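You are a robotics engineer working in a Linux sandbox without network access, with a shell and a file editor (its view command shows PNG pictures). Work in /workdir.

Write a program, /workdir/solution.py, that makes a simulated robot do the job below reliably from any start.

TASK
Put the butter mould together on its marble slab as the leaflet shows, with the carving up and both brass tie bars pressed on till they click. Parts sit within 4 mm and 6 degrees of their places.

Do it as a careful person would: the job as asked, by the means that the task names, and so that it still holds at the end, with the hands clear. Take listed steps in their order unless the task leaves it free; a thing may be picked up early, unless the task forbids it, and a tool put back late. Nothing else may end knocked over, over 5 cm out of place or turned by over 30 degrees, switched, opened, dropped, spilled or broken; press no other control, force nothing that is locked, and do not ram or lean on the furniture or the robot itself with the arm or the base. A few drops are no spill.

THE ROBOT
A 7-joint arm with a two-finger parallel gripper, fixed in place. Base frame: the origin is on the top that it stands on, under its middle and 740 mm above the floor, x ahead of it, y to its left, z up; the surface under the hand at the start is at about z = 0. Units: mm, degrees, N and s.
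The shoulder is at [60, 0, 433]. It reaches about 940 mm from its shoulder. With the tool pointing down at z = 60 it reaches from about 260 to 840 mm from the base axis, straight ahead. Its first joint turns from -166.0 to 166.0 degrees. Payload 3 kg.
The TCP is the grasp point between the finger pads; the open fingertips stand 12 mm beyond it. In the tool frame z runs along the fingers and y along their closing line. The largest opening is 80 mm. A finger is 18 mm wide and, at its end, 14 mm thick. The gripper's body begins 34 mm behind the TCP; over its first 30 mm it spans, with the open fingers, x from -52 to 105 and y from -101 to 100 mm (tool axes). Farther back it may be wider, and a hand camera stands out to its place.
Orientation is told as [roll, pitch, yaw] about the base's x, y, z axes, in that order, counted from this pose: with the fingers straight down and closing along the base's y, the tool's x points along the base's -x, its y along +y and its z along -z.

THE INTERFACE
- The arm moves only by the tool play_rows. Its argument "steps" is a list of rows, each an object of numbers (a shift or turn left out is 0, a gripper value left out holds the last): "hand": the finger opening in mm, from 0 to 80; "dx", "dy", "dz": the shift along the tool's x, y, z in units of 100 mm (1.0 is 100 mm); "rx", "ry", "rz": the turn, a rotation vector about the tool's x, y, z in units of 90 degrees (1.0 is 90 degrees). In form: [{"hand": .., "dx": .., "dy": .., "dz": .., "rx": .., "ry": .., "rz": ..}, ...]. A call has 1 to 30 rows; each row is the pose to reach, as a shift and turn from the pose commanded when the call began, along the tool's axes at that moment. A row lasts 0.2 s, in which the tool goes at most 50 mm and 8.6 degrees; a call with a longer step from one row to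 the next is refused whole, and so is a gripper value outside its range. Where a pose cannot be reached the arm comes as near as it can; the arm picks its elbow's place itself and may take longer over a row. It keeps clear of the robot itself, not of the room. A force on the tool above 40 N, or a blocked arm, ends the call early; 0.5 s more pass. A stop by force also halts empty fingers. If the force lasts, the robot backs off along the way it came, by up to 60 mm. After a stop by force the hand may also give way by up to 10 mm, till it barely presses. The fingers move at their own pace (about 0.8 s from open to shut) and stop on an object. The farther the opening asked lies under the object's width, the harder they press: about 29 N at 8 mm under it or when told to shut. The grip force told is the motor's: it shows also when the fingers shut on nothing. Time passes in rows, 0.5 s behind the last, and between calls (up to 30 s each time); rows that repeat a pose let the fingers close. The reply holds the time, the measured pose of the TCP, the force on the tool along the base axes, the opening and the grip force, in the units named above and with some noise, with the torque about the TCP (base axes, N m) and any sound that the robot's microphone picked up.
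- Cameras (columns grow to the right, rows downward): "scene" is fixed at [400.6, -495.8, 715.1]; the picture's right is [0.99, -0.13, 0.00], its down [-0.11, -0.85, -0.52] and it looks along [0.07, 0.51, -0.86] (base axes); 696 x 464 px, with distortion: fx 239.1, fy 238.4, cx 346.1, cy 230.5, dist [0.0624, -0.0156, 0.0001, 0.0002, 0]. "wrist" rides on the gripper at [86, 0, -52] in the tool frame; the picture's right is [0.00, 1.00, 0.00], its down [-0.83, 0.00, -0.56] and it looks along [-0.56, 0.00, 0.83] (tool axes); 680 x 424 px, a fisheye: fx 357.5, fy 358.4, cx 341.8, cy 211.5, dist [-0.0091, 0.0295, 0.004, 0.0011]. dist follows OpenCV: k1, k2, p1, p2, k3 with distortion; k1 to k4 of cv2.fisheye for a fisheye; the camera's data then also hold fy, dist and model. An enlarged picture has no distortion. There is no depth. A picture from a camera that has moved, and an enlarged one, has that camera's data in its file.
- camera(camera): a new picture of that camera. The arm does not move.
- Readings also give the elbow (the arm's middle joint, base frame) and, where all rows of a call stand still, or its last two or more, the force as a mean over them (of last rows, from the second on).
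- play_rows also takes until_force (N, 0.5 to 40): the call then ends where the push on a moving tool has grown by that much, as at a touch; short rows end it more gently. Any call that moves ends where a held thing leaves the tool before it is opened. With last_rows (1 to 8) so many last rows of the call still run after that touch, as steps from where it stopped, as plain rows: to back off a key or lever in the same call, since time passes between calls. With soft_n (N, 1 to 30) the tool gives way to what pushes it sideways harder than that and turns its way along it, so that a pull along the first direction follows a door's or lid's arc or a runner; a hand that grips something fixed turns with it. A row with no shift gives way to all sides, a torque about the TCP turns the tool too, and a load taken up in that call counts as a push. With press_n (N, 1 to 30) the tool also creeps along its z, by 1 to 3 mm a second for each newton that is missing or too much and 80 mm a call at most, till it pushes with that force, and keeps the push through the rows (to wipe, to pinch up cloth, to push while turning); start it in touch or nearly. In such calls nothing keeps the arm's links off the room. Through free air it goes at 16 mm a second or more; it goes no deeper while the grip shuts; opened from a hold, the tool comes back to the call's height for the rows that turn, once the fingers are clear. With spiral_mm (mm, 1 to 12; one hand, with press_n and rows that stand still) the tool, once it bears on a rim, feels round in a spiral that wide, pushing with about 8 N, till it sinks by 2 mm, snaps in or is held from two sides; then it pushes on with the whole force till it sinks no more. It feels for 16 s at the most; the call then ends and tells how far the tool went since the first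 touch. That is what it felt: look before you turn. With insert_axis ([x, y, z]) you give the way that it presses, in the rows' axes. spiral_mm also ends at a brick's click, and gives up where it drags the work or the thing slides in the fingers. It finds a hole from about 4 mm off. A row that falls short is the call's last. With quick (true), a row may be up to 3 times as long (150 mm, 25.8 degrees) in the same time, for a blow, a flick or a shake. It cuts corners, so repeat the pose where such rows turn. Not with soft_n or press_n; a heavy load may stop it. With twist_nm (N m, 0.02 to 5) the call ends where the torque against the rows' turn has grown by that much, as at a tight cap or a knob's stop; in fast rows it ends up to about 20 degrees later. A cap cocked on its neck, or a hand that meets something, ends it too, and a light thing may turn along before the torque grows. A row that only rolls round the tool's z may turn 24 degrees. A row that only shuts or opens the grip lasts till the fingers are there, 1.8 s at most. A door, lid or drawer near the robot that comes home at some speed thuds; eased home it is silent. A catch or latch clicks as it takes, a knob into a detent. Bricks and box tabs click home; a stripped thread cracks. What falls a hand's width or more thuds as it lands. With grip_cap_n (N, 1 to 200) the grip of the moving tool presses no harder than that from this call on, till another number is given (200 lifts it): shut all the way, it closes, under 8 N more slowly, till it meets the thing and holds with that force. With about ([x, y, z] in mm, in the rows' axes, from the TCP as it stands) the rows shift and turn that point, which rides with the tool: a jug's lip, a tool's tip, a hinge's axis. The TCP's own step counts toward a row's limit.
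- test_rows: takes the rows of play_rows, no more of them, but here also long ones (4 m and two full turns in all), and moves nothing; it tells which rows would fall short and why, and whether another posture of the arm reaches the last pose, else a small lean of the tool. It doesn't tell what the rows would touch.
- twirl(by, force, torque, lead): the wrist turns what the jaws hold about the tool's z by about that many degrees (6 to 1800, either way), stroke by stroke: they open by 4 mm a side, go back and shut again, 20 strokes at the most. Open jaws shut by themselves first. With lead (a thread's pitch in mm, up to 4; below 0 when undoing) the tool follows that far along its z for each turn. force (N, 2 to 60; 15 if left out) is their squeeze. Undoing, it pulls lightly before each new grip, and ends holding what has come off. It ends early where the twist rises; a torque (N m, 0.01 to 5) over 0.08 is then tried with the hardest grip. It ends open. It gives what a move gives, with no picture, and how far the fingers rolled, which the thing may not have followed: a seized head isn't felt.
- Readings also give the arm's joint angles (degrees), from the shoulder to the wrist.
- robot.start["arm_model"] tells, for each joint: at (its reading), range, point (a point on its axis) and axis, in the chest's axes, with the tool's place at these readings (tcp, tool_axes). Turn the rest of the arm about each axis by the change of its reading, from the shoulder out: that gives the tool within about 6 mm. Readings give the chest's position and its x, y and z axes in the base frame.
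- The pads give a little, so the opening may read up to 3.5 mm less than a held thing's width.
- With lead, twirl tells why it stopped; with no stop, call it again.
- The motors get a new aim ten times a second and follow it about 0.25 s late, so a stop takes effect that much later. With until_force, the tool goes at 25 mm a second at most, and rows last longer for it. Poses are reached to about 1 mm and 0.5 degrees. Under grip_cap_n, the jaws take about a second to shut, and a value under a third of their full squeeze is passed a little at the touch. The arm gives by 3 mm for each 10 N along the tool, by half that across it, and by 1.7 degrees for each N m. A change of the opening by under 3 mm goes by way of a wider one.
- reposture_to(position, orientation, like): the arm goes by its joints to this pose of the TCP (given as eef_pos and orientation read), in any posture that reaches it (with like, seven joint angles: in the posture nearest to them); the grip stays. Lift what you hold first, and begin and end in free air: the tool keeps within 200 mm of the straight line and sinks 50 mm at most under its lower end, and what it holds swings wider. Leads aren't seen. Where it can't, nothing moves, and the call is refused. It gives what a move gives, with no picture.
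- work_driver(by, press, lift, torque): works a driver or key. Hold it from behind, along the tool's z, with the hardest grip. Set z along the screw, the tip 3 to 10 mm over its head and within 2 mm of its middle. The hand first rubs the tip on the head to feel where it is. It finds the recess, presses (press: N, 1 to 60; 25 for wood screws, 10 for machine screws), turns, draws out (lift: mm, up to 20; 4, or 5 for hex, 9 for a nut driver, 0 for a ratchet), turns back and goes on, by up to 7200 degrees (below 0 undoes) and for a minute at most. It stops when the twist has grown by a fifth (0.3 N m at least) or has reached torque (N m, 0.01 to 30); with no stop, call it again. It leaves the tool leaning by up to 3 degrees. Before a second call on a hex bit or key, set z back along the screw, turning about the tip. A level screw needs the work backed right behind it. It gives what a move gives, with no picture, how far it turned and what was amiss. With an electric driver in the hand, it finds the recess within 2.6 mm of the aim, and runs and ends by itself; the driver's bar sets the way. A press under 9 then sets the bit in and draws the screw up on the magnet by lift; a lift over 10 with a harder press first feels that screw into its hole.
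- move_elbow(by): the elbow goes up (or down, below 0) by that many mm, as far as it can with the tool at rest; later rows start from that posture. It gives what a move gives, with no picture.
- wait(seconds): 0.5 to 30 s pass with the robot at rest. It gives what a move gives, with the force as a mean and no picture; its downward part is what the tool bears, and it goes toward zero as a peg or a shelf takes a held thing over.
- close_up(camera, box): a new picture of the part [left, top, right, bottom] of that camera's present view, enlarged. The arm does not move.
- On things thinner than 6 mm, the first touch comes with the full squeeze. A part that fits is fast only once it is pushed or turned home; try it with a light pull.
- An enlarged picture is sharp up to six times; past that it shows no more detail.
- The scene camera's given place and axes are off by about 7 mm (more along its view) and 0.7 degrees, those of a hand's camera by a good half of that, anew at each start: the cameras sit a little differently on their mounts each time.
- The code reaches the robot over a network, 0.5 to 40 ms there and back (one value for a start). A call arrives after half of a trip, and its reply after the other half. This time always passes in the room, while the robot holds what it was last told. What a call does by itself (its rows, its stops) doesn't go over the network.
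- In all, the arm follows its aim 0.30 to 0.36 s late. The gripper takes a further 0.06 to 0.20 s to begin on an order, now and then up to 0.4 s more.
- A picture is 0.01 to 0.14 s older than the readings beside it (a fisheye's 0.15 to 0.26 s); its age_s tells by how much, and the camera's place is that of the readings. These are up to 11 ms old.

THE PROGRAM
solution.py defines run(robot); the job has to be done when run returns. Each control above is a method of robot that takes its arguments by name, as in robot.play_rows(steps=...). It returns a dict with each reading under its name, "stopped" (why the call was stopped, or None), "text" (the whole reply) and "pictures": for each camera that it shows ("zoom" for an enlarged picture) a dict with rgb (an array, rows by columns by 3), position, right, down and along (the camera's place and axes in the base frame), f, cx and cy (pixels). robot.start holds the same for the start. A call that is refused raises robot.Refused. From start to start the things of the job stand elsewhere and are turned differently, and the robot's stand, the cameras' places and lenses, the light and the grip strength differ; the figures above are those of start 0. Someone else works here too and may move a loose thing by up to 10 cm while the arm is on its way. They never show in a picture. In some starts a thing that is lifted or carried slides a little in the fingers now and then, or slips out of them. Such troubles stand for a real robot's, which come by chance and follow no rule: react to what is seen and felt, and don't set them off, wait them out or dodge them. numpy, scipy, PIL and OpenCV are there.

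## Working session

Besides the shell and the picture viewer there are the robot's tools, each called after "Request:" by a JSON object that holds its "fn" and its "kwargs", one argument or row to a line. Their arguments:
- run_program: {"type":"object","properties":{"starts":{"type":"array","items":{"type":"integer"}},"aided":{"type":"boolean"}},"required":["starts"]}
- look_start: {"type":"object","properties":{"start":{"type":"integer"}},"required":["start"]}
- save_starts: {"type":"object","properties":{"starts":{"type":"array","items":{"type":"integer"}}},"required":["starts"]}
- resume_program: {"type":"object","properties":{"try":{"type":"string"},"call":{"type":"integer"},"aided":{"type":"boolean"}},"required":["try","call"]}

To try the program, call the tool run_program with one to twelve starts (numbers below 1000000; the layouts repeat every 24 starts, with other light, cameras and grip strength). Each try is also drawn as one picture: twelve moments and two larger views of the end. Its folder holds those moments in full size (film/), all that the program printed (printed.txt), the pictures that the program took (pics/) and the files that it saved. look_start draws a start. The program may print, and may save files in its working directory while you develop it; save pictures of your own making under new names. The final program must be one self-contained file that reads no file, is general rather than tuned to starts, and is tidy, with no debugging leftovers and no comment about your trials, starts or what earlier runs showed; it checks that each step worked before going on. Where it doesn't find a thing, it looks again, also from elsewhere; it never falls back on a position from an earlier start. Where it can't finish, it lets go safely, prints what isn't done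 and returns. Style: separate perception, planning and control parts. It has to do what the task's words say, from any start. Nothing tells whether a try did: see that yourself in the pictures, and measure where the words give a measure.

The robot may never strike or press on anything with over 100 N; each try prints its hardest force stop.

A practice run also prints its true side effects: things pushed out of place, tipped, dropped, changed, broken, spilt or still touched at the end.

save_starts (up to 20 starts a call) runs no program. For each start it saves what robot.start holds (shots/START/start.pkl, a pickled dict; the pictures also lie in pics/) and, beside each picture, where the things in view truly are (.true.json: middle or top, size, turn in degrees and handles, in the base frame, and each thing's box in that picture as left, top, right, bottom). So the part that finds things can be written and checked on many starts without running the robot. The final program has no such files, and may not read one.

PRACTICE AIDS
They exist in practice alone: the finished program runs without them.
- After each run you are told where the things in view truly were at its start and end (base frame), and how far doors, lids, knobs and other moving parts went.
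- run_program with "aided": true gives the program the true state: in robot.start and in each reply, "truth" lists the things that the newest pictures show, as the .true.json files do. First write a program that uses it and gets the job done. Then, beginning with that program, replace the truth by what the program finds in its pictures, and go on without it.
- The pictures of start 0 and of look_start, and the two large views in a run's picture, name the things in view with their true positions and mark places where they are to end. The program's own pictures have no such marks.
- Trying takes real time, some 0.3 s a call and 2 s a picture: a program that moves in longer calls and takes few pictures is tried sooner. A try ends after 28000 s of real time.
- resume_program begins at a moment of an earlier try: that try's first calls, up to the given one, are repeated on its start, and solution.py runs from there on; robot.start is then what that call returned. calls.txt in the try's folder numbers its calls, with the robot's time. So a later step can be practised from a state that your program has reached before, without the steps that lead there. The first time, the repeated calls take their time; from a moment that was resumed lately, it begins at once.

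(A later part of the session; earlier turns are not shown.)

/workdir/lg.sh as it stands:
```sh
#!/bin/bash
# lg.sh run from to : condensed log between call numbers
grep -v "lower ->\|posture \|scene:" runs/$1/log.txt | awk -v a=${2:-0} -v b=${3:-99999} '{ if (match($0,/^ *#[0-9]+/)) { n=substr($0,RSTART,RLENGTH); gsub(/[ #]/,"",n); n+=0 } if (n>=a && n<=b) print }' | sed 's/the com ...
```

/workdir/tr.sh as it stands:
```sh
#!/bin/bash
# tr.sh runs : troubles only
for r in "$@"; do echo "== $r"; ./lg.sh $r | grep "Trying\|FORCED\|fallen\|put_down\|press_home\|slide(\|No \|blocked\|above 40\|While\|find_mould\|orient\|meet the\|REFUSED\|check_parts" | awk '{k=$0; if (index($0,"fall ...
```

```bash
cd /workdir && ./tr.sh 044_start174 044_start181 044_start241; awk '{print $1,$2,$4}' runs/043_start174/calls.txt | grep -v "play_rows\|wait" | tr '\n' ';' | cut -c1-3000; echo; cat dev.py | head -60
```

```text
== 044_start174
 orient ['0.317', '0.000'] up [ 0. -0. 100.]
== 044_start181
Trying again: the slab was not where it seemed to be
 orient ['0.231', '0.000'] up [ -0. -0. 100.]
#274 t414 press_home(end board)
 check_parts forgot butter press [418.5 -39.5 5.9] true [[357.0, -12.0, 37.0]]
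 fallen butter press -> [355.6 -11.3 5.9] att 0 up [ 0. -0. 100.] true ([357.0, -12.0, 37.0], 0, [0.0, 74.0])
Trying again: the tie bar slipped out of the fingers
 fallen tie bar -> [ 236.9 -132.4 7.5] att 0 up [ -0. 9. 100.] true ([239.0, -132.0, 8.0], 90, [0.0, 16.0])
 orient ['-0.047', '0.000', '0.060', '-0.051'] up [ 0. 100. -0.]
#419 t673 put_down(P([ 316. -210. 48.] -120))
#455 t746 put_down(P([ 320. -203.1 0. ] -60))
== 044_start241
#86 t149 put_down(P([ 320. -203.1 0. ] 0))
#93 t163 slide(Slide(carved plate at [216.2 38.1] by [90. -0.5]))
 orient ['0.170', '0.000'] up [ 0. 0. 100.]
 fallen carved plate -> [299.3 37.8 8. ] att 0 up [ -0. 0. 100.] true ([299.0, 38.0, 8.0], 0, [0.0, 16.0])
#282 t513 press_home(end board)
#326 t584 put_down(P([105.9 326.9 0. ] 0))
 #376 play_rows pos [194.7, 227.0, 71.5] op 9.4: (row 12: the arm would meet the robot's body; short by 3.0 mm and 0.0 degrees)
Trying again: the hand was held up on its way
 fallen tie bar -> [316.4 -71.6 8. ] att 2 up [ 0. -100. -0.] true ([316.0, -72.0, 8.0], 0, [0.0, 16.0])
 orient ['-0.045', '0.000', '-0.049', '-0.052'] up [ -0. -0. 100.]
3 7.1 reposture_to;4 9.4 reposture_to;6 10.4 camera;9 14.8 camera;11 19.4 reposture_to;13 20.4 camera;15 25.7 reposture_to;17 26.7 camera;19 30.1 reposture_to;20 31.6 reposture_to;22 32.6 camera;25 36.7 camera;27 41.3 reposture_to;29 42.3 camera;31 46.9 reposture_to;33 47.9 camera;35 52.3 reposture_to;37 53.3 camera;39 57.7 reposture_to;41 58.7 camera;44 69.1 reposture_to;46 70.1 camera;47 70.1 close_up;50 73.6 camera;51 73.7 close_up;54 76.6 camera;55 76.6 close_up;58 80.1 camera;59 80.2 close_up;61 87.8 reposture_to;63 88.9 camera;65 94.6 reposture_to;67 95.6 camera;72 106.0 camera;81 124.2 reposture_to;84 126.5 camera;92 135.9 camera;98 144.9 camera;104 155.0 camera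;114 177.2 reposture_to;115 178.8 reposture_to;117 179.8 camera;121 184.0 camera;136 208.2 camera;139 217.4 reposture_to;141 218.4 camera;150 239.8 reposture_to;151 241.6 reposture_to;152 243.2 reposture_to;154 244.2 camera;159 249.1 camera;174 277.6 camera;177 283.4 reposture_to;179 284.4 camera;193 307.6 camera;196 312.8 reposture_to;205 322.9 camera;228 366.8 reposture_to;230 367.9 camera;240 385.6 camera;249 393.9 camera;263 416.7 camera;269 425.8 camera;280 445.5 camera;284 449.4 camera;296 463.7 camera;299 472.5 reposture_to;300 474.0 reposture_to;304 477.4 camera;314 500.4 reposture_to;315 501.9 reposture_to;317 503.0 camera;326 511.0 camera;339 527.2 camera;342 534.5 reposture_to;345 537.2 camera;357 559.1 camera;362 564.0 camera;365 568.8 reposture_to;367 569.8 camera;369 575.4 reposture_to;371 576.5 camera;373 580.8 reposture_to;374 583.4 reposture_to;375 585.2 reposture_to;378 588.1 camera;383 592.6 camera;387 603.3 reposture_to;388 604.9 reposture_to;389 606.6 reposture_to;391 607.7 camera;394 613.6 camera;396 619.2 reposture_to;399 621.5 camera;412 646.0 reposture_to;414 647.0 camera;425 667.3 camera;430 672.3 camera;433 678.3 reposture_to;435 679.4 camera;437 684.9 reposture_to;439 686.0 camera;441 691.8 reposture_to;442 694.4 reposture_to;443 696.3 reposture_to;446 699.0 camera;451 703.8 camera;455 715.9 reposture_to;457 717.0 camera;459 722.6 reposture_to;461 723.6 camera;463 727.3 reposture_to;466 729.6 camera;480 751.8 reposture_to;481 756.0 reposture_to;482 757.0 reposture_to;483 758.0 reposture_to;485 759.0 camera;497 779.6 camera;502 784.6 camera;505 792.0 reposture_to;507 793.0 camera;509 798.7 reposture_to;511 799.7 camera;513 802.8 reposture_to;514 807.1 reposture_to;515 808.2 reposture_to;516 809.2 reposture_to;519 811.5 camera;535 834.9 camera;548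 856.0 camera;552 861.1 camera;566 883.9 camera;569 891.5 reposture_to;570 893.4 reposture_to;571 895.2 reposture_to;573 896.2 camera;575 900.0 reposture_to;577 901.0 camera;580 908.6 camera;

import glob,pickle,sys,time,os
for _f in sorted(glob.glob('/workdir/src/*.py')): exec(compile(open(_f).read(),_f,'exec'))
from PIL import Image
np.set_printoptions(precision=2,suppress=True,linewidth=170)
SH={'marble slab':SLAB,'carved plate':PLATE,'grooved side board':SIDE,'dark end board':END,'brass tie bar':BAR,'butter press':PRESS}
def true_pose(t):
    return flat_pose(*t['centre'][:2],t['foot_top_z'][0],t['yaw']+(90 if t['name'] in('dark end board','brass tie bar') else 0))
def draw(view,shape,pose,img=None,blocks=(),tol=0.5):
    img=view.rgb.astype(np.uint8).copy() if img is None else img
    p=EdgeProbe(view,shape,pose,3,blocks)
    if p.count:
        f,w=p.match(np.zeros(p.count),tol)
        for q,ww in zip(p.pixels,w): cv2.circle(img,tuple((q*16).round().astype(int)),20,(int(255*(1-ww)),0 if ww<.5 else 255,255 if ww>=.5 else 0),-1,cv2.LINE_AA,4)
    return img
def montage(ims,path,cols,size=None):
    ims=[Image.fromarray(i) for i in ims]
    if size:
        for i in ims: i.thumbnail((size,size))
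    w=max(i.size[0] for i in ims); h=max(i.size[1] for i in ims)
    W=Image.new('RGB',(w*cols,h*((len(ims)+cols-1)//cols)))
    for k,i in enumerate(ims): W.paste(i,((k%cols)*w,(k//cols)*h))
    W.save(path)
def ortho(view,pose,xr,yr,z,ppm=10,grid=5):
    xs=np.arange(xr[0],xr[1],1/ppm); ys=np.arange(yr[1],yr[0],-1/ppm)
    X,Y=np.meshgrid(xs,ys); P=transform(pose,np.dstack([X,Y,np.full_like(X,z)]))
    im=view.colours(view.project(P)).clip(0,255).astype(np.uint8)
    if grid:
        for x in range(int(np.ceil(xr[0]/grid))*grid,int(xr[1]),grid):
            u=int(round((x-xr[0])*ppm)); im[::4,u]=(255,0,0); cv2.putText(im,str(x),(u+1,10),0,0.35,(255,255,0))
        for y in range(int(np.ceil(yr[0]/grid))*grid+grid,int(yr[1]),grid):
            u=int(round((yr[1]-y)*ppm)); im[min(u,len(im)-1),::4]=(255,0,0); cv2.putText(im,str(y),(1,u-1),0,0.35,(255,255,0))
    return im

def layout(n):
    """all true things of layout n"""
    import json
    th={}
    fs=glob.glob('/workdir/shots/%d/pics/*.true.json'%n)+glob.glob('/workdir/shots/%d/pics/*.true.json'%(n+24))
    for f in fs:
        for t in json.load(open(f))['things']: th[(t['name'],round(t['centre'][0]/8),round(t['centre'][1]/8))]=t
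    return list(th.values())
def cmp_scene(sc,truth):
    out=[]
    for th in sc.things():
        nm={'side board':'grooved side board','end board':'dark end board','tie bar':'brass tie bar','leaflet':'butter mould leaflet'}.get(th.shape.name,th.shape.name)
        Ts=[true_pose(t)@shift(y=-97*('leaflet' in nm)) for t in truth if t['name']==nm]
        if not Ts: out.append(th.shape.name+' ?'); continue
        T=min(Ts,key=lambda T:np.linalg.norm(T[:3,3]-th.pose[:3,3])); d=inverse(T)@th.pose
        a=wrap(yaw_of(d),360 if th.shape in(SIDE,LEAFLET) else 180); e=np.linalg.norm(d[:3,3])
        bad=e>(5 if th.shape not in(LEAFLET,STAND) else 12) or abs(a)>3
        out.append(('!!' if bad else '')+'%s %.0f/%.0f'%(th.shape.name.split()[-2 if 'board'==th.shape.name.split()[-1] else -1],e,a))
    miss=[s.name for s in Scene.KIT if sc.missing(s)]
    return ', '.join(out)+('  MISSING '+str(miss) if miss else '')

import json
NAMES={s.name:s for s in (SLAB,PLATE,SIDE,END,BAR,PRESS,STAND,LEAFLET)}
def load_looks(run):
    L=pickle.load(open(run+'/looks.pkl','rb'))
    fs=sorted(glob.glob(run+'/pics/*_wrist.json'),key=lambda f:int(os.path.basename(f).split('_')[0]))[1:]
    for l,f in zip(L,fs[-len(L):]): l['file']=f[:-5]
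```

View /workdir/runs/043_start174/film.png

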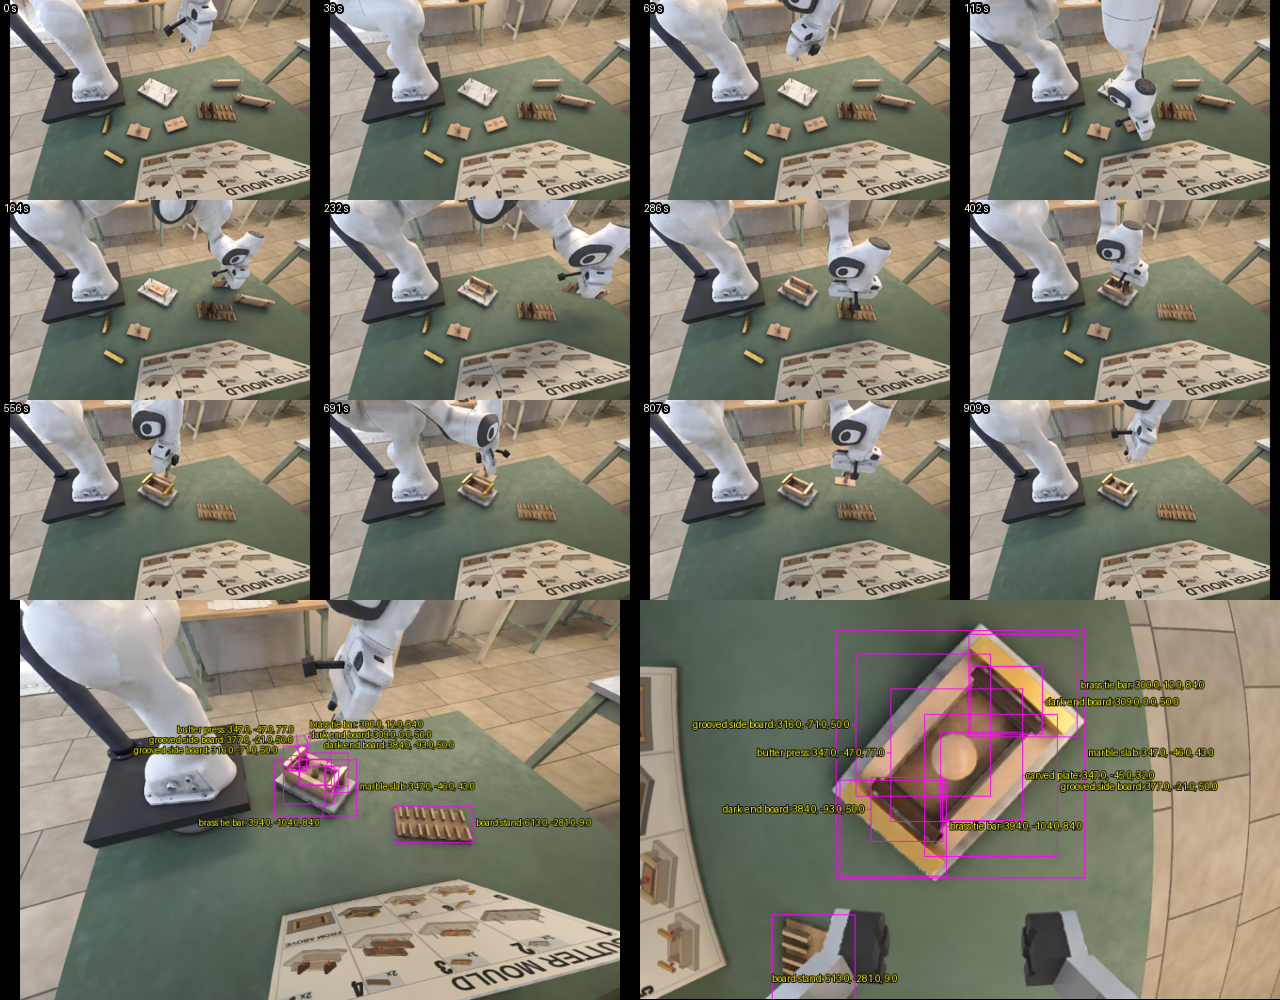

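View /workdir/runs/043_start181/film.png

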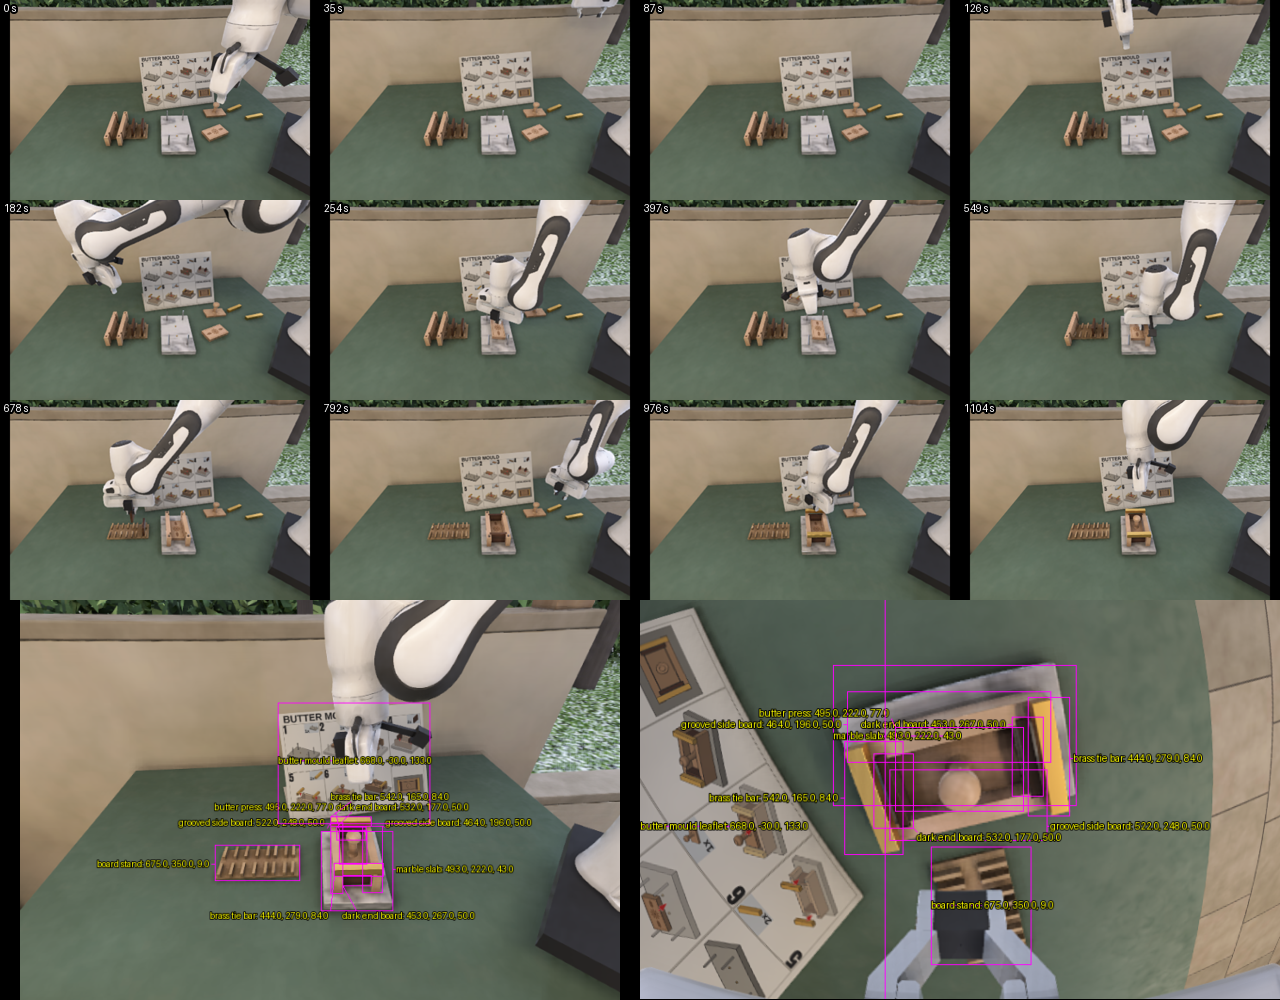

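```bash
cd /workdir && sed -n 346,366p runs/043_start174/calls.txt | tr '\n' ';'; echo; sed -n 376,386p runs/043_start174/calls.txt | tr '\n' ';'; echo; cat src/e_planning.py | sed -n 1,330p
```

```text
346 539.3 s play_rows;347 543.5 s play_rows;348 544.4 s play_rows;349 546.0 s play_rows;350 548.1 s play_rows;351 549.9 s play_rows;352 551.2 s play_rows;353 552.7 s play_rows;354 555.8 s play_rows;355 558.0 s play_rows;356 559.0 s wait;357 559.1 s camera;358 560.9 s play_rows;359 562.0 s play_rows;360 563.0 s wait;361 564.0 s wait;362 564.0 s camera;363 565.8 s play_rows;364 567.9 s play_rows;365 568.8 s reposture_to;366 569.8 s wait;
376 587.1 s play_rows;377 588.1 s wait;378 588.1 s camera;379 589.8 s play_rows;380 590.6 s play_rows;381 591.6 s wait;382 592.6 s wait;383 592.6 s camera;384 594.5 s play_rows;385 598.2 s play_rows;386 601.8 s play_rows;


# ======================================================================================
# Planning: kinematics, clearance, grasps and routes
# ======================================================================================

HOVER = 85.0            # how far before a part the hand stops for its last look
GATE = 6.0              # how far above the entry of its seat a part is lined up
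CRUISE = 100.0          # no loose thing on the table stands as high as this
STEEPEST = 72.0         # how far the fingers may lean while a part is turned over
RELEASE = 10.0          # how much wider than a part the fingers open to let it go
WORTH_A_SLIDE = 8.0     # how much more room a part has to gain for a slide to count as progress


class Kinematics:
    LINK_RADIUS = 62.0
    HAND, WRIST = 207.0, 88.0                       # how far behind and beside the TCP the middle of the wrist is
    TWIST = np.array([0, 0, 1, 0, 0.6, 0, 0])       # how much each joint counts as a twist of the arm
    JOINT_MARGIN = np.array([4, 3, 4, 30, 4, 4, 6])

    def __init__(self, start):
        model = start["arm_model"]
        chest = shift(*start["chest position"])
        chest[:3, :3] = np.transpose(start["chest axes"])
        tool = shift(*model["tcp"])
        tool[:3, :3] = np.transpose(model["tool_axes"])
        self.tool = chest @ tool
        self.rest = np.array(model["at"], float)
        self.points = transform(chest, model["point"])
        self.axes = unit(model["axis"]) @ chest[:3, :3].T
        self.low, self.high = np.transpose(model["range"]) + np.array([[1], [-1]]) * self.JOINT_MARGIN
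        self.high[3] = model["range"][3][1] - 1
        self.shoulder = self.points[0]
        self.middle_twist = -(self.low[6] + self.high[6]) / 2

    def forward(self, joints):
        """The tool's pose, and a point on and the direction of each joint's axis."""
        chain, points, axes = np.eye(4), [], []
        for point, axis, angle in zip(self.points, self.axes, joints - self.rest):
            points.append(chain[:3, :3] @ point + chain[:3, 3])
            axes.append(chain[:3, :3] @ axis)
            step = turn(*(angle * axis))
            step[:3, 3] = point - step[:3, :3] @ point
            chain = chain @ step
        return chain @ self.tool, np.array(points), np.array(axes)

    def bearing(self, point):
        return np.degrees(np.arctan2(point[1] - self.shoulder[1], point[0] - self.shoulder[0]))

    def spot(self, bearing, radius):
        return self.shoulder * (1, 1, 0) + radius * turn(z=bearing)[:3, 0]

    def twist(self, pose):
        """How far the tool is turned about the vertical, counted from the bearing."""
        heading = np.degrees(np.arctan2(-pose[1, 0] - pose[0, 1], pose[1, 1] - pose[0, 0]))
        return self.middle_twist + wrap(heading - self.bearing(pose[:3, 3]) - self.middle_twist)

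    def polar(self, pose):
        """Bearing, radius and height of the tool, its twist, and its lean."""
        bearing, twist = self.bearing(pose[:3, 3]), self.twist(pose)
        lean = rotation_vector(turn(z=-bearing - twist) @ pose @ TOOL_DOWN)[:2]
        return np.r_[bearing, np.linalg.norm((pose[:3, 3] - self.shoulder)[:2]), pose[2, 3], twist, lean]

    def cartesian(self, polar):
        bearing, radius, height, twist, *lean = polar
        return flat_pose(*self.spot(bearing, radius)[:2], height, bearing + twist) @ turn(*lean) @ TOOL_DOWN

    def arc(self, start, end):
        """Poses, one row apart, from one polar place to another."""
        bearing, radius, height, twist, *lean = end - start
        way = np.linalg.norm([np.radians(bearing) * max(start[1], end[1]), radius, height])
        swing = np.linalg.norm([bearing + twist, *lean])
        count = int(np.ceil(max(way / 30, swing / 7, abs(twist) / 12, abs(bearing) / 5) - 0.02))
        return [self.cartesian(polar) for polar in np.linspace(start, end, count + 1)[1:]]

    def wrist_turn(self, pose):
        """How far the last joint is from the middle of its range at this pose of the tool."""
        return abs(self.twist(pose) - self.middle_twist)

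    def side_lean(self, pose):
        """How far the fingers lean out of the arm's plane; the whole arm has to twist for that."""
        return np.degrees(np.arcsin(abs(pose[:3, 2] @ turn(z=self.bearing(pose[:3, 3]))[:3, 1])))

    def may_reach(self, pose):
        """A quick test that rules out poses that are much too far away, or twisted too far."""
        wrist = transform(pose, (0, 0, -self.HAND)) - self.shoulder
        along = wrist @ pose[:3, 2]
        across = np.linalg.norm(wrist - along * pose[:3, 2]) - self.WRIST
        return np.hypot(along, across) < 722 and self.wrist_turn(pose) < 160

    def solve(self, pose):
        """Joint angles for a pose, with the elbow and the forearm little twisted; None if it is out of reach."""
        polar = self.polar(pose)
        joints = np.clip([polar[0], 20, 0, 130, 0, 25, -polar[3]], self.low, self.high)
        for iteration in range(30):
            tool, points, axes = self.forward(joints)
            error = np.r_[(pose[:3, 3] - tool[:3, 3]) / 300, cv2.Rodrigues(pose[:3, :3] @ tool[:3, :3].T)[0].ravel()]
            if iteration > 2 and np.linalg.norm(error) < 1e-3:
                folded = joints[3] > 170
                return joints if abs(joints[4]) < (50 if folded else 100) else None
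            jacobian = np.r_[np.cross(axes, tool[:3, 3] - points).T / 300, axes.T]
            ease = 1 / (1 + 4 * self.TWIST)
            for _ in range(2):
                relax = -ease * 4 * self.TWIST * np.radians(joints) * (iteration < 10)
                step = relax + ease * (jacobian.T @ np.linalg.solve(jacobian * ease @ jacobian.T + 1e-5 * np.eye(6),
                                                                    error - jacobian @ relax))
                ease[((joints <= self.low) & (step < 0)) | ((joints >= self.high) & (step > 0))] = 0
            step *= min(1, 0.3 / max(np.abs(step).max(), 1e-9))
            joints = np.clip(joints + np.degrees(step), self.low, self.high)
        return None

    def link_points(self, joints):
        """Points along the middle of the forearm and the wrist."""
        _, points, axes = self.forward(joints)
        return np.r_[np.linspace(points[3], points[4], 6), [points[6] - 60 * axes[6], points[6] - 110 * axes[6]]]


@dataclass
class Handling:
    """How a kind of part may be held, where it belongs, and from how high its seat is entered.

    The first height and the first offset are the preferred ones; a positive offset is toward the camera's end.
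    """
    heights: tuple
    offsets: tuple
    entry: float
    seats: list
    yaws: tuple = (0, 180)
    rolls: tuple = (0,)
    pressing: tuple = (0,)      # where along it a part is pressed home


def either_way(xs, z, yaw):
    return [flat_pose(x, 0, z, yaw + flip) for x in xs for flip in (0, 180)]


PITCHES = (0, 10, -10, 20, -20, 30, -30, 40, -40)
ROLLS = (0, 4, -4, 8, -8, 12, -12, 16, -16, 20, -20, 24, -24)
HANDLING = {
    PLATE: Handling((15,), (0, 15, -15, 30, -30), 7, either_way([0], SLAB_TOP, 0)),
    SIDE: Handling((38, 48), (12, -12, 30, -30, 42, -42, 74, -74), POST_TOP - SLAB_TOP,
                   [flat_pose(0, -POST_Y, SLAB_TOP, 0), flat_pose(0, POST_Y, SLAB_TOP, 180)], rolls=ROLLS,
                   pressing=(0, -40, 40)),
    END: Handling((40, 46, 52), (-12, 0, 12), BOARD_HEIGHT,
                  either_way([-GROOVE_X, GROOVE_X], SLAB_TOP, 90), rolls=ROLLS),
    BAR: Handling((15,), (0, 12, -12, 24, -24), POST_TOP - SLAB_TOP - BOARD_HEIGHT,
                  either_way([-POST_X, POST_X], SLAB_TOP + BOARD_HEIGHT, 90)),
    PRESS: Handling((KNOB_HEIGHT,), (0,), BOARD_HEIGHT - PLATE_HEIGHT + BAR.size[2],
                    either_way([0], SLAB_TOP + PLATE_HEIGHT, 0), yaws=tuple(range(0, 360, 45))),
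}


def width_at(shape, grip):
    """How wide a part is between the fingers."""
    return 2 * KNOB_RADIUS - 1 if shape.knob else shape.size[np.abs(grip[:3, 1]).argmax()]


def headroom(shape, rest, grip):
    """By how much the hand could be lower, and still keep clear of the table, when it holds a part at a rest."""
    tool = rest @ grip
    lean = np.radians(lean_of(tool))
    wrist = tool[2, 3] + Kinematics.HAND * np.cos(lean) - Kinematics.WRIST * np.sin(lean)
    return min(wrist - Kinematics.LINK_RADIUS - 4, lowest(moved(HAND_BODY, tool)) - 5,
               lowest(moved(finger_blocks(width_at(shape, grip) + RELEASE), tool)) - 1)


def present_rest(part):
    """How a part would rest on the table if it kept its tilt."""
    return part.shape.resting(shift(*-part.pose[:3, 3]) @ part.pose)


def pinches(shape):
    """Frames on a part whose y runs along a line that the fingers can span."""
    if shape.knob:
        return [flat_pose(0, 0, KNOB_HEIGHT, yaw) for yaw in (0, 90)]

    def spots(size):
        offsets = [size / 4 if size > 80 else size / 2 + 2] + ([size / 2 - 12] if size > 30 else [])
        return [0] + offsets + [-offset for offset in offsets]

    frames = []
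    for heading in (turn(), turn(z=90), turn(x=90)):
        length, width, height = np.abs(shape.size @ heading[:3, :3])
        if width < WIDEST - 10:
            frames += [shape.middle() @ heading @ shift(x, 0, z) for x in spots(length) for z in spots(height)]
    return frames


def top_face(shape, pose):
    """The frame, in the part's own, of the middle of the face that is uppermost, and that face's two half sizes."""
    heading = min(HEADINGS, key=lambda heading: -(pose @ heading)[2, 2])
    half = np.abs(shape.size @ heading[:3, :3]) / 2
    top = KNOB_HEIGHT + 12.5 - half[2] if shape.knob and attitude(shape, pose) == UPRIGHT else half[2]
    return shape.middle() @ heading @ shift(z=top), half[:2]


@dataclass
class Grasp:
    """`closing` is the tool's pose in the part's frame as the fingers close, `grip` that once the part hangs."""
    part: Thing
    closing: np.ndarray
    grip: np.ndarray
    awkwardness: float

    def width(self):
        return width_at(self.part.shape, self.grip)

    def opening(self):
        return min(self.width() + 20 + 0.4 * gap(self.closing, self.grip)[1], WIDEST)

    def pick(self):
        return self.part.pose @ self.closing

    def hover(self):
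        return self.pick() @ shift(z=-HOVER)


@dataclass
class Slide:
    """The shut fingertips go to the pose `touch` in a part's frame, and move it along by the vector `step`."""
    part: Thing
    touch: np.ndarray
    step: np.ndarray
    on_top: bool        # whether they press on the part and draw it, or push it from the side

    def hover(self):
        return shift(z=40) @ self.part.pose @ self.touch


@contextmanager
def supposing(owner, **values):
    """Gives some attributes other values for a while."""
    before = {name: getattr(owner, name) for name in values}
    vars(owner).update(values)
    try:
        yield
    finally:
        vars(owner).update(before)


def first(items):
    return next((item for item in items if item is not None), None)


def camera_pose(target, distance, yaw, pitch, spin, aside):
    """The tool's pose at which the camera has the target in the part of its picture that the fingers leave free.

    `spin` turns the hand about the line of sight; `aside` puts the target that far to one side of the picture.
    """
    aim = CAMERA @ turn(x=8) @ turn(y=aside) @ shift(z=distance)
    heading = turn(z=yaw) @ turn(y=pitch) @ TOOL_DOWN @ turn(*spin * aim[:3, 2])
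    return shift(*target) @ heading @ shift(*-aim[:3, 3])


class Clearance:
    """Tells where the hand, with a given opening and load, can be and go among given obstacles."""

    def __init__(self, kinematics, obstacles, opening, load=()):
        self.kinematics = kinematics
        self.obstacles = obstacles
        self.fingers = finger_blocks(opening)
        self.load = list(load)

    def fits(self, pose, margin):
        fingers, body, solid = moved(self.fingers, pose), moved(HAND_BODY, pose), self.obstacles + ROBOT_FOOT
        return (separation(body, solid + [TABLE]) > margin + 2 and separation(fingers, [TABLE]) > 1
                and separation(fingers + moved(self.load, pose), solid) > margin)

    def links_clear(self, joints):
        points = self.kinematics.link_points(joints)
        return all(block.distance(points).min() > Kinematics.LINK_RADIUS for block in self.obstacles + [TABLE, MAST])

    def posture(self, pose):
        joints = self.kinematics.solve(pose) if self.kinematics.may_reach(pose) else None
        return joints if joints is not None and self.links_clear(joints) else None

    def roomy_posture(self, pose):
        """A posture that leaves room to the robot's own body; None if there is none."""
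        joints = self.posture(pose) if separation(moved(HAND_BODY, pose), ROBOT_FOOT) > 35 else None
        return joints if joints is not None and joints[3] < 169 else None

    def can_pass(self, poses, margin):
        return (all(self.kinematics.may_reach(pose) and self.fits(pose, margin) for pose in poses)
                and all(self.posture(pose) is not None for pose in poses))

    def can_glide(self, corners):
        """Whether the hand can go straight from corner to corner."""
        poses = []
        for start, end in zip(corners, corners[1:]):
            distance, angle = gap(start, end)
            shares = np.linspace(0, 1, int(np.ceil(max(distance / 20, angle / 10))) + 1)[1:]
            poses += [blend(start, end, share) for share in shares]
        return self.can_pass(poses, 0.5)

    def outward(self, pose):
        return unit((pose[:3, 3] - self.kinematics.shoulder) * (1, 1, 0))

    def lowest(self, pose):
        return lowest(moved(self.fingers + self.load + HAND_BODY, pose))

    def way_out(self, pose):
        """The corners of a short way from a pose to a roomy one above the things; None if there is none."""
        rise = max(CRUISE - self.lowest(pose), 0)
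        if rise < 3 and self.roomy_posture(pose) is not None:
            return [pose]
        moves = itertools.product((0, 25, 50, 80, 110, 150, 200, -40, -90), (0, 40, 90), (0, 40, -40))
        for out, up, swerve in sorted(moves, key=lambda move: np.abs(move).sum()):
            end = shift(*(out * turn(z=swerve)[:3, :3] @ self.outward(pose) + (rise + up) * UP)) @ pose
            if self.fits(end, 10) and self.roomy_posture(end) is not None:
                ways = ([pose, shift(z=share * rise) @ pose, end] for share in (1.0, 0.6, 0.0))
                way = first(filter(self.can_glide, ways))
                if way is not None:
                    return way
        return None

    def unfolding(self, joints):
        """Poses and postures that lead, by the joints, to a plain and high posture; none if the way is not clear."""
        start = self.kinematics.forward(joints)[0]
        bearing, rolls = self.kinematics.bearing(start[:3, 3]), (joints[6], -self.kinematics.middle_twist)
        folds = ((0, 125), (-20, 125), (10, 95), (-25, 100))
        for swerve, (shoulder, elbow), roll in itertools.product((0, 25, -25), folds, rolls):
            end = (bearing + swerve, shoulder, 0, elbow, 0, 180 - shoulder - elbow, roll)
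            end = np.clip(end, self.kinematics.low, self.kinematics.high)
            postures = np.linspace(joints, end, int(np.abs(end - joints).max() / 12) + 4)[1:]
            poses = [self.kinematics.forward(posture)[0] for posture in postures]
            if all(self.is_airy(pose, start, start) for pose in poses) and all(map(self.links_clear, postures)):
                return list(zip(poses, postures))
        return []

    def route(self, start, end):
```

```bash
cd /workdir && awk '{print $1,$2,substr($4,1,4)}' runs/043_start181/calls.txt | sed -n 130,290p | tr '\n' ';'; echo; ./lg.sh 044_start181 0 190
```

```text
130 196.1 wait;131 196.1 came;132 198.4 play;133 202.5 play;134 204.3 play;135 206.4 play;136 208.5 play;137 209.4 play;138 212.1 play;139 213.4 repo;140 214.4 wait;141 214.4 came;142 216.1 play;143 219.3 play;144 220.2 play;145 221.0 play;146 221.9 play;147 222.7 play;148 223.6 play;149 224.5 play;150 225.5 wait;151 225.5 came;152 227.2 play;153 228.0 play;154 228.9 play;155 232.0 play;156 233.5 play;157 235.2 play;158 236.7 play;159 237.7 wait;160 237.7 came;161 240.2 play;162 241.4 play;163 243.1 play;164 244.6 play;165 247.3 play;166 249.4 play;167 251.9 play;168 253.5 play;169 254.6 play;170 257.9 play;171 261.0 play;172 262.6 repo;173 264.1 repo;174 265.1 wait;175 265.1 came;176 268.1 play;177 269.1 wait;178 269.2 came;179 273.7 play;180 274.7 wait;181 274.7 came;182 282.2 play;183 283.2 wait;184 283.2 came;185 286.6 play;186 289.9 play;187 291.6 repo;188 292.6 wait;189 292.6 came;190 301.8 play;191 305.5 play;192 306.6 play;193 307.6 wait;194 307.7 came;195 309.8 play;196 314.1 play;197 314.9 play;198 315.8 play;199 317.7 play;200 319.8 play;201 321.6 play;202 322.7 play;203 323.8 wait;204 323.8 came;205 327.1 play;206 328.0 play;207 328.8 play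;208 329.7 play;209 330.6 play;210 331.6 wait;211 331.6 came;212 332.8 play;213 333.7 play;214 334.6 play;215 335.4 play;216 336.3 play;217 337.1 play;218 338.0 play;219 339.0 wait;220 339.1 came;221 340.2 play;222 341.1 play;223 342.0 play;224 342.8 play;225 343.7 play;226 344.6 play;227 347.6 play;228 349.5 play;229 351.4 play;230 352.8 play;231 354.9 play;232 356.2 play;233 358.8 play;234 360.1 repo;235 361.6 play;236 364.2 play;237 366.7 play;238 369.1 play;239 370.7 play;240 371.8 play;241 376.9 play;242 378.6 repo;243 379.7 wait;244 379.7 came;245 383.4 play;246 384.8 repo;247 385.8 wait;248 385.8 came;249 389.6 play;250 390.6 wait;251 390.6 came;252 397.0 play;253 398.0 wait;254 398.1 came;255 401.4 play;256 404.7 play;257 406.3 repo;258 407.3 wait;259 407.4 came;260 416.2 play;261 419.7 play;262 421.2 repo;263 422.8 repo;264 424.3 repo;265 425.2 play;266 426.2 wait;267 426.2 came;268 429.0 play;269 429.9 play;270 432.4 play;271 434.1 repo;272 434.9 play;273 435.9 wait;274 436.0 came;275 438.1 play;276 439.0 play;277 443.2 play;278 445.1 play;279 447.2 play;280 449.2 play;281 450.3 play;282 451.3 wait;283 451.4 came;284 452.6 play;285 455.8 play;286 456.6 play;287 457.5 play;288 458.4 play;289 459.2 play;290 460.1 play;
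#0 t0 explore()
#1 t1 survey()
#40 t57 calibrate()
Trying again: the slab was not where it seemed to be
#58 t80 explore()
#59 t83 survey()
#98 t139 calibrate()
 carved plate -> True [-0. -0.1 0. -0. 0. -0.1] sup 0.67 n672 d0.2
 butter press -> True [ 1.2 -0.2 0. 0. 0. -0.3] sup 0.74 n830 d0.2
#125 t180 take(G(carved plate at [356.9 97.7] grip [ 0. 0. 15.] [0. 0. 0.] roll 0))
 carved plate -> True [ 1.6 0.3 0. -0. -0. 0.1] sup 0.91 n243 d0.1
 orient ['0.231', '0.000'] up [ -0. -0. 100.]
#136 t205 line_up(P([ 0. 0. 24.] 0))
 carved plate -> True [ 0.5 0.8 0.5 -0. 0.4 -0.1] sup 0.75 n290 d0.4
 mould -> True [-0.1 -0.1 -0. ] z0.1 sup 0.89 n164 d0.3
 carved plate -> True [-0. -0.2 0.1 -0. -0.5 0. ] sup 0.81 n270 d0.4
 mould -> True [ 0.1 -0.1 -0.1] z0.2 sup 0.87 n202 d0.2
#157 t227 insert(P([ 0. 0. 24.] 0))
 mould -> True [-0.3 0.2 0. ] z0.3 sup 0.87 n274 d0.1
 seating [-0.4 -0.5 0.2 -0. 0.2 -0.2] sup 0.84 n290 d0.5
#163 t237 take(G(side board at [696.2 366. ] grip [-12. 0. 38.] [0. 0. 0.] roll 0))
 side board -> True [ 1. -0.5 0. 0. -0. -0.1] sup 0.92 n223 d0.2
#175 t258 line_up(P([ 0. 39. 24.] 180))
 side board -> True [ 0.6 -0.2 0.1 0.3 0.2 0.2] sup 0.88 n112 d0.6
 mould -> True [0.4 0. 0. ] z0.1 sup 0.87 n325 d0.2
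 side board -> True [-0.1 -0. 0. -0. 0. -0.4] sup 0.86 n116 d0.6
 mould -> True [ 0.1 -0.3 -0. ] z0.0 sup 0.85 n324 d0.2
```

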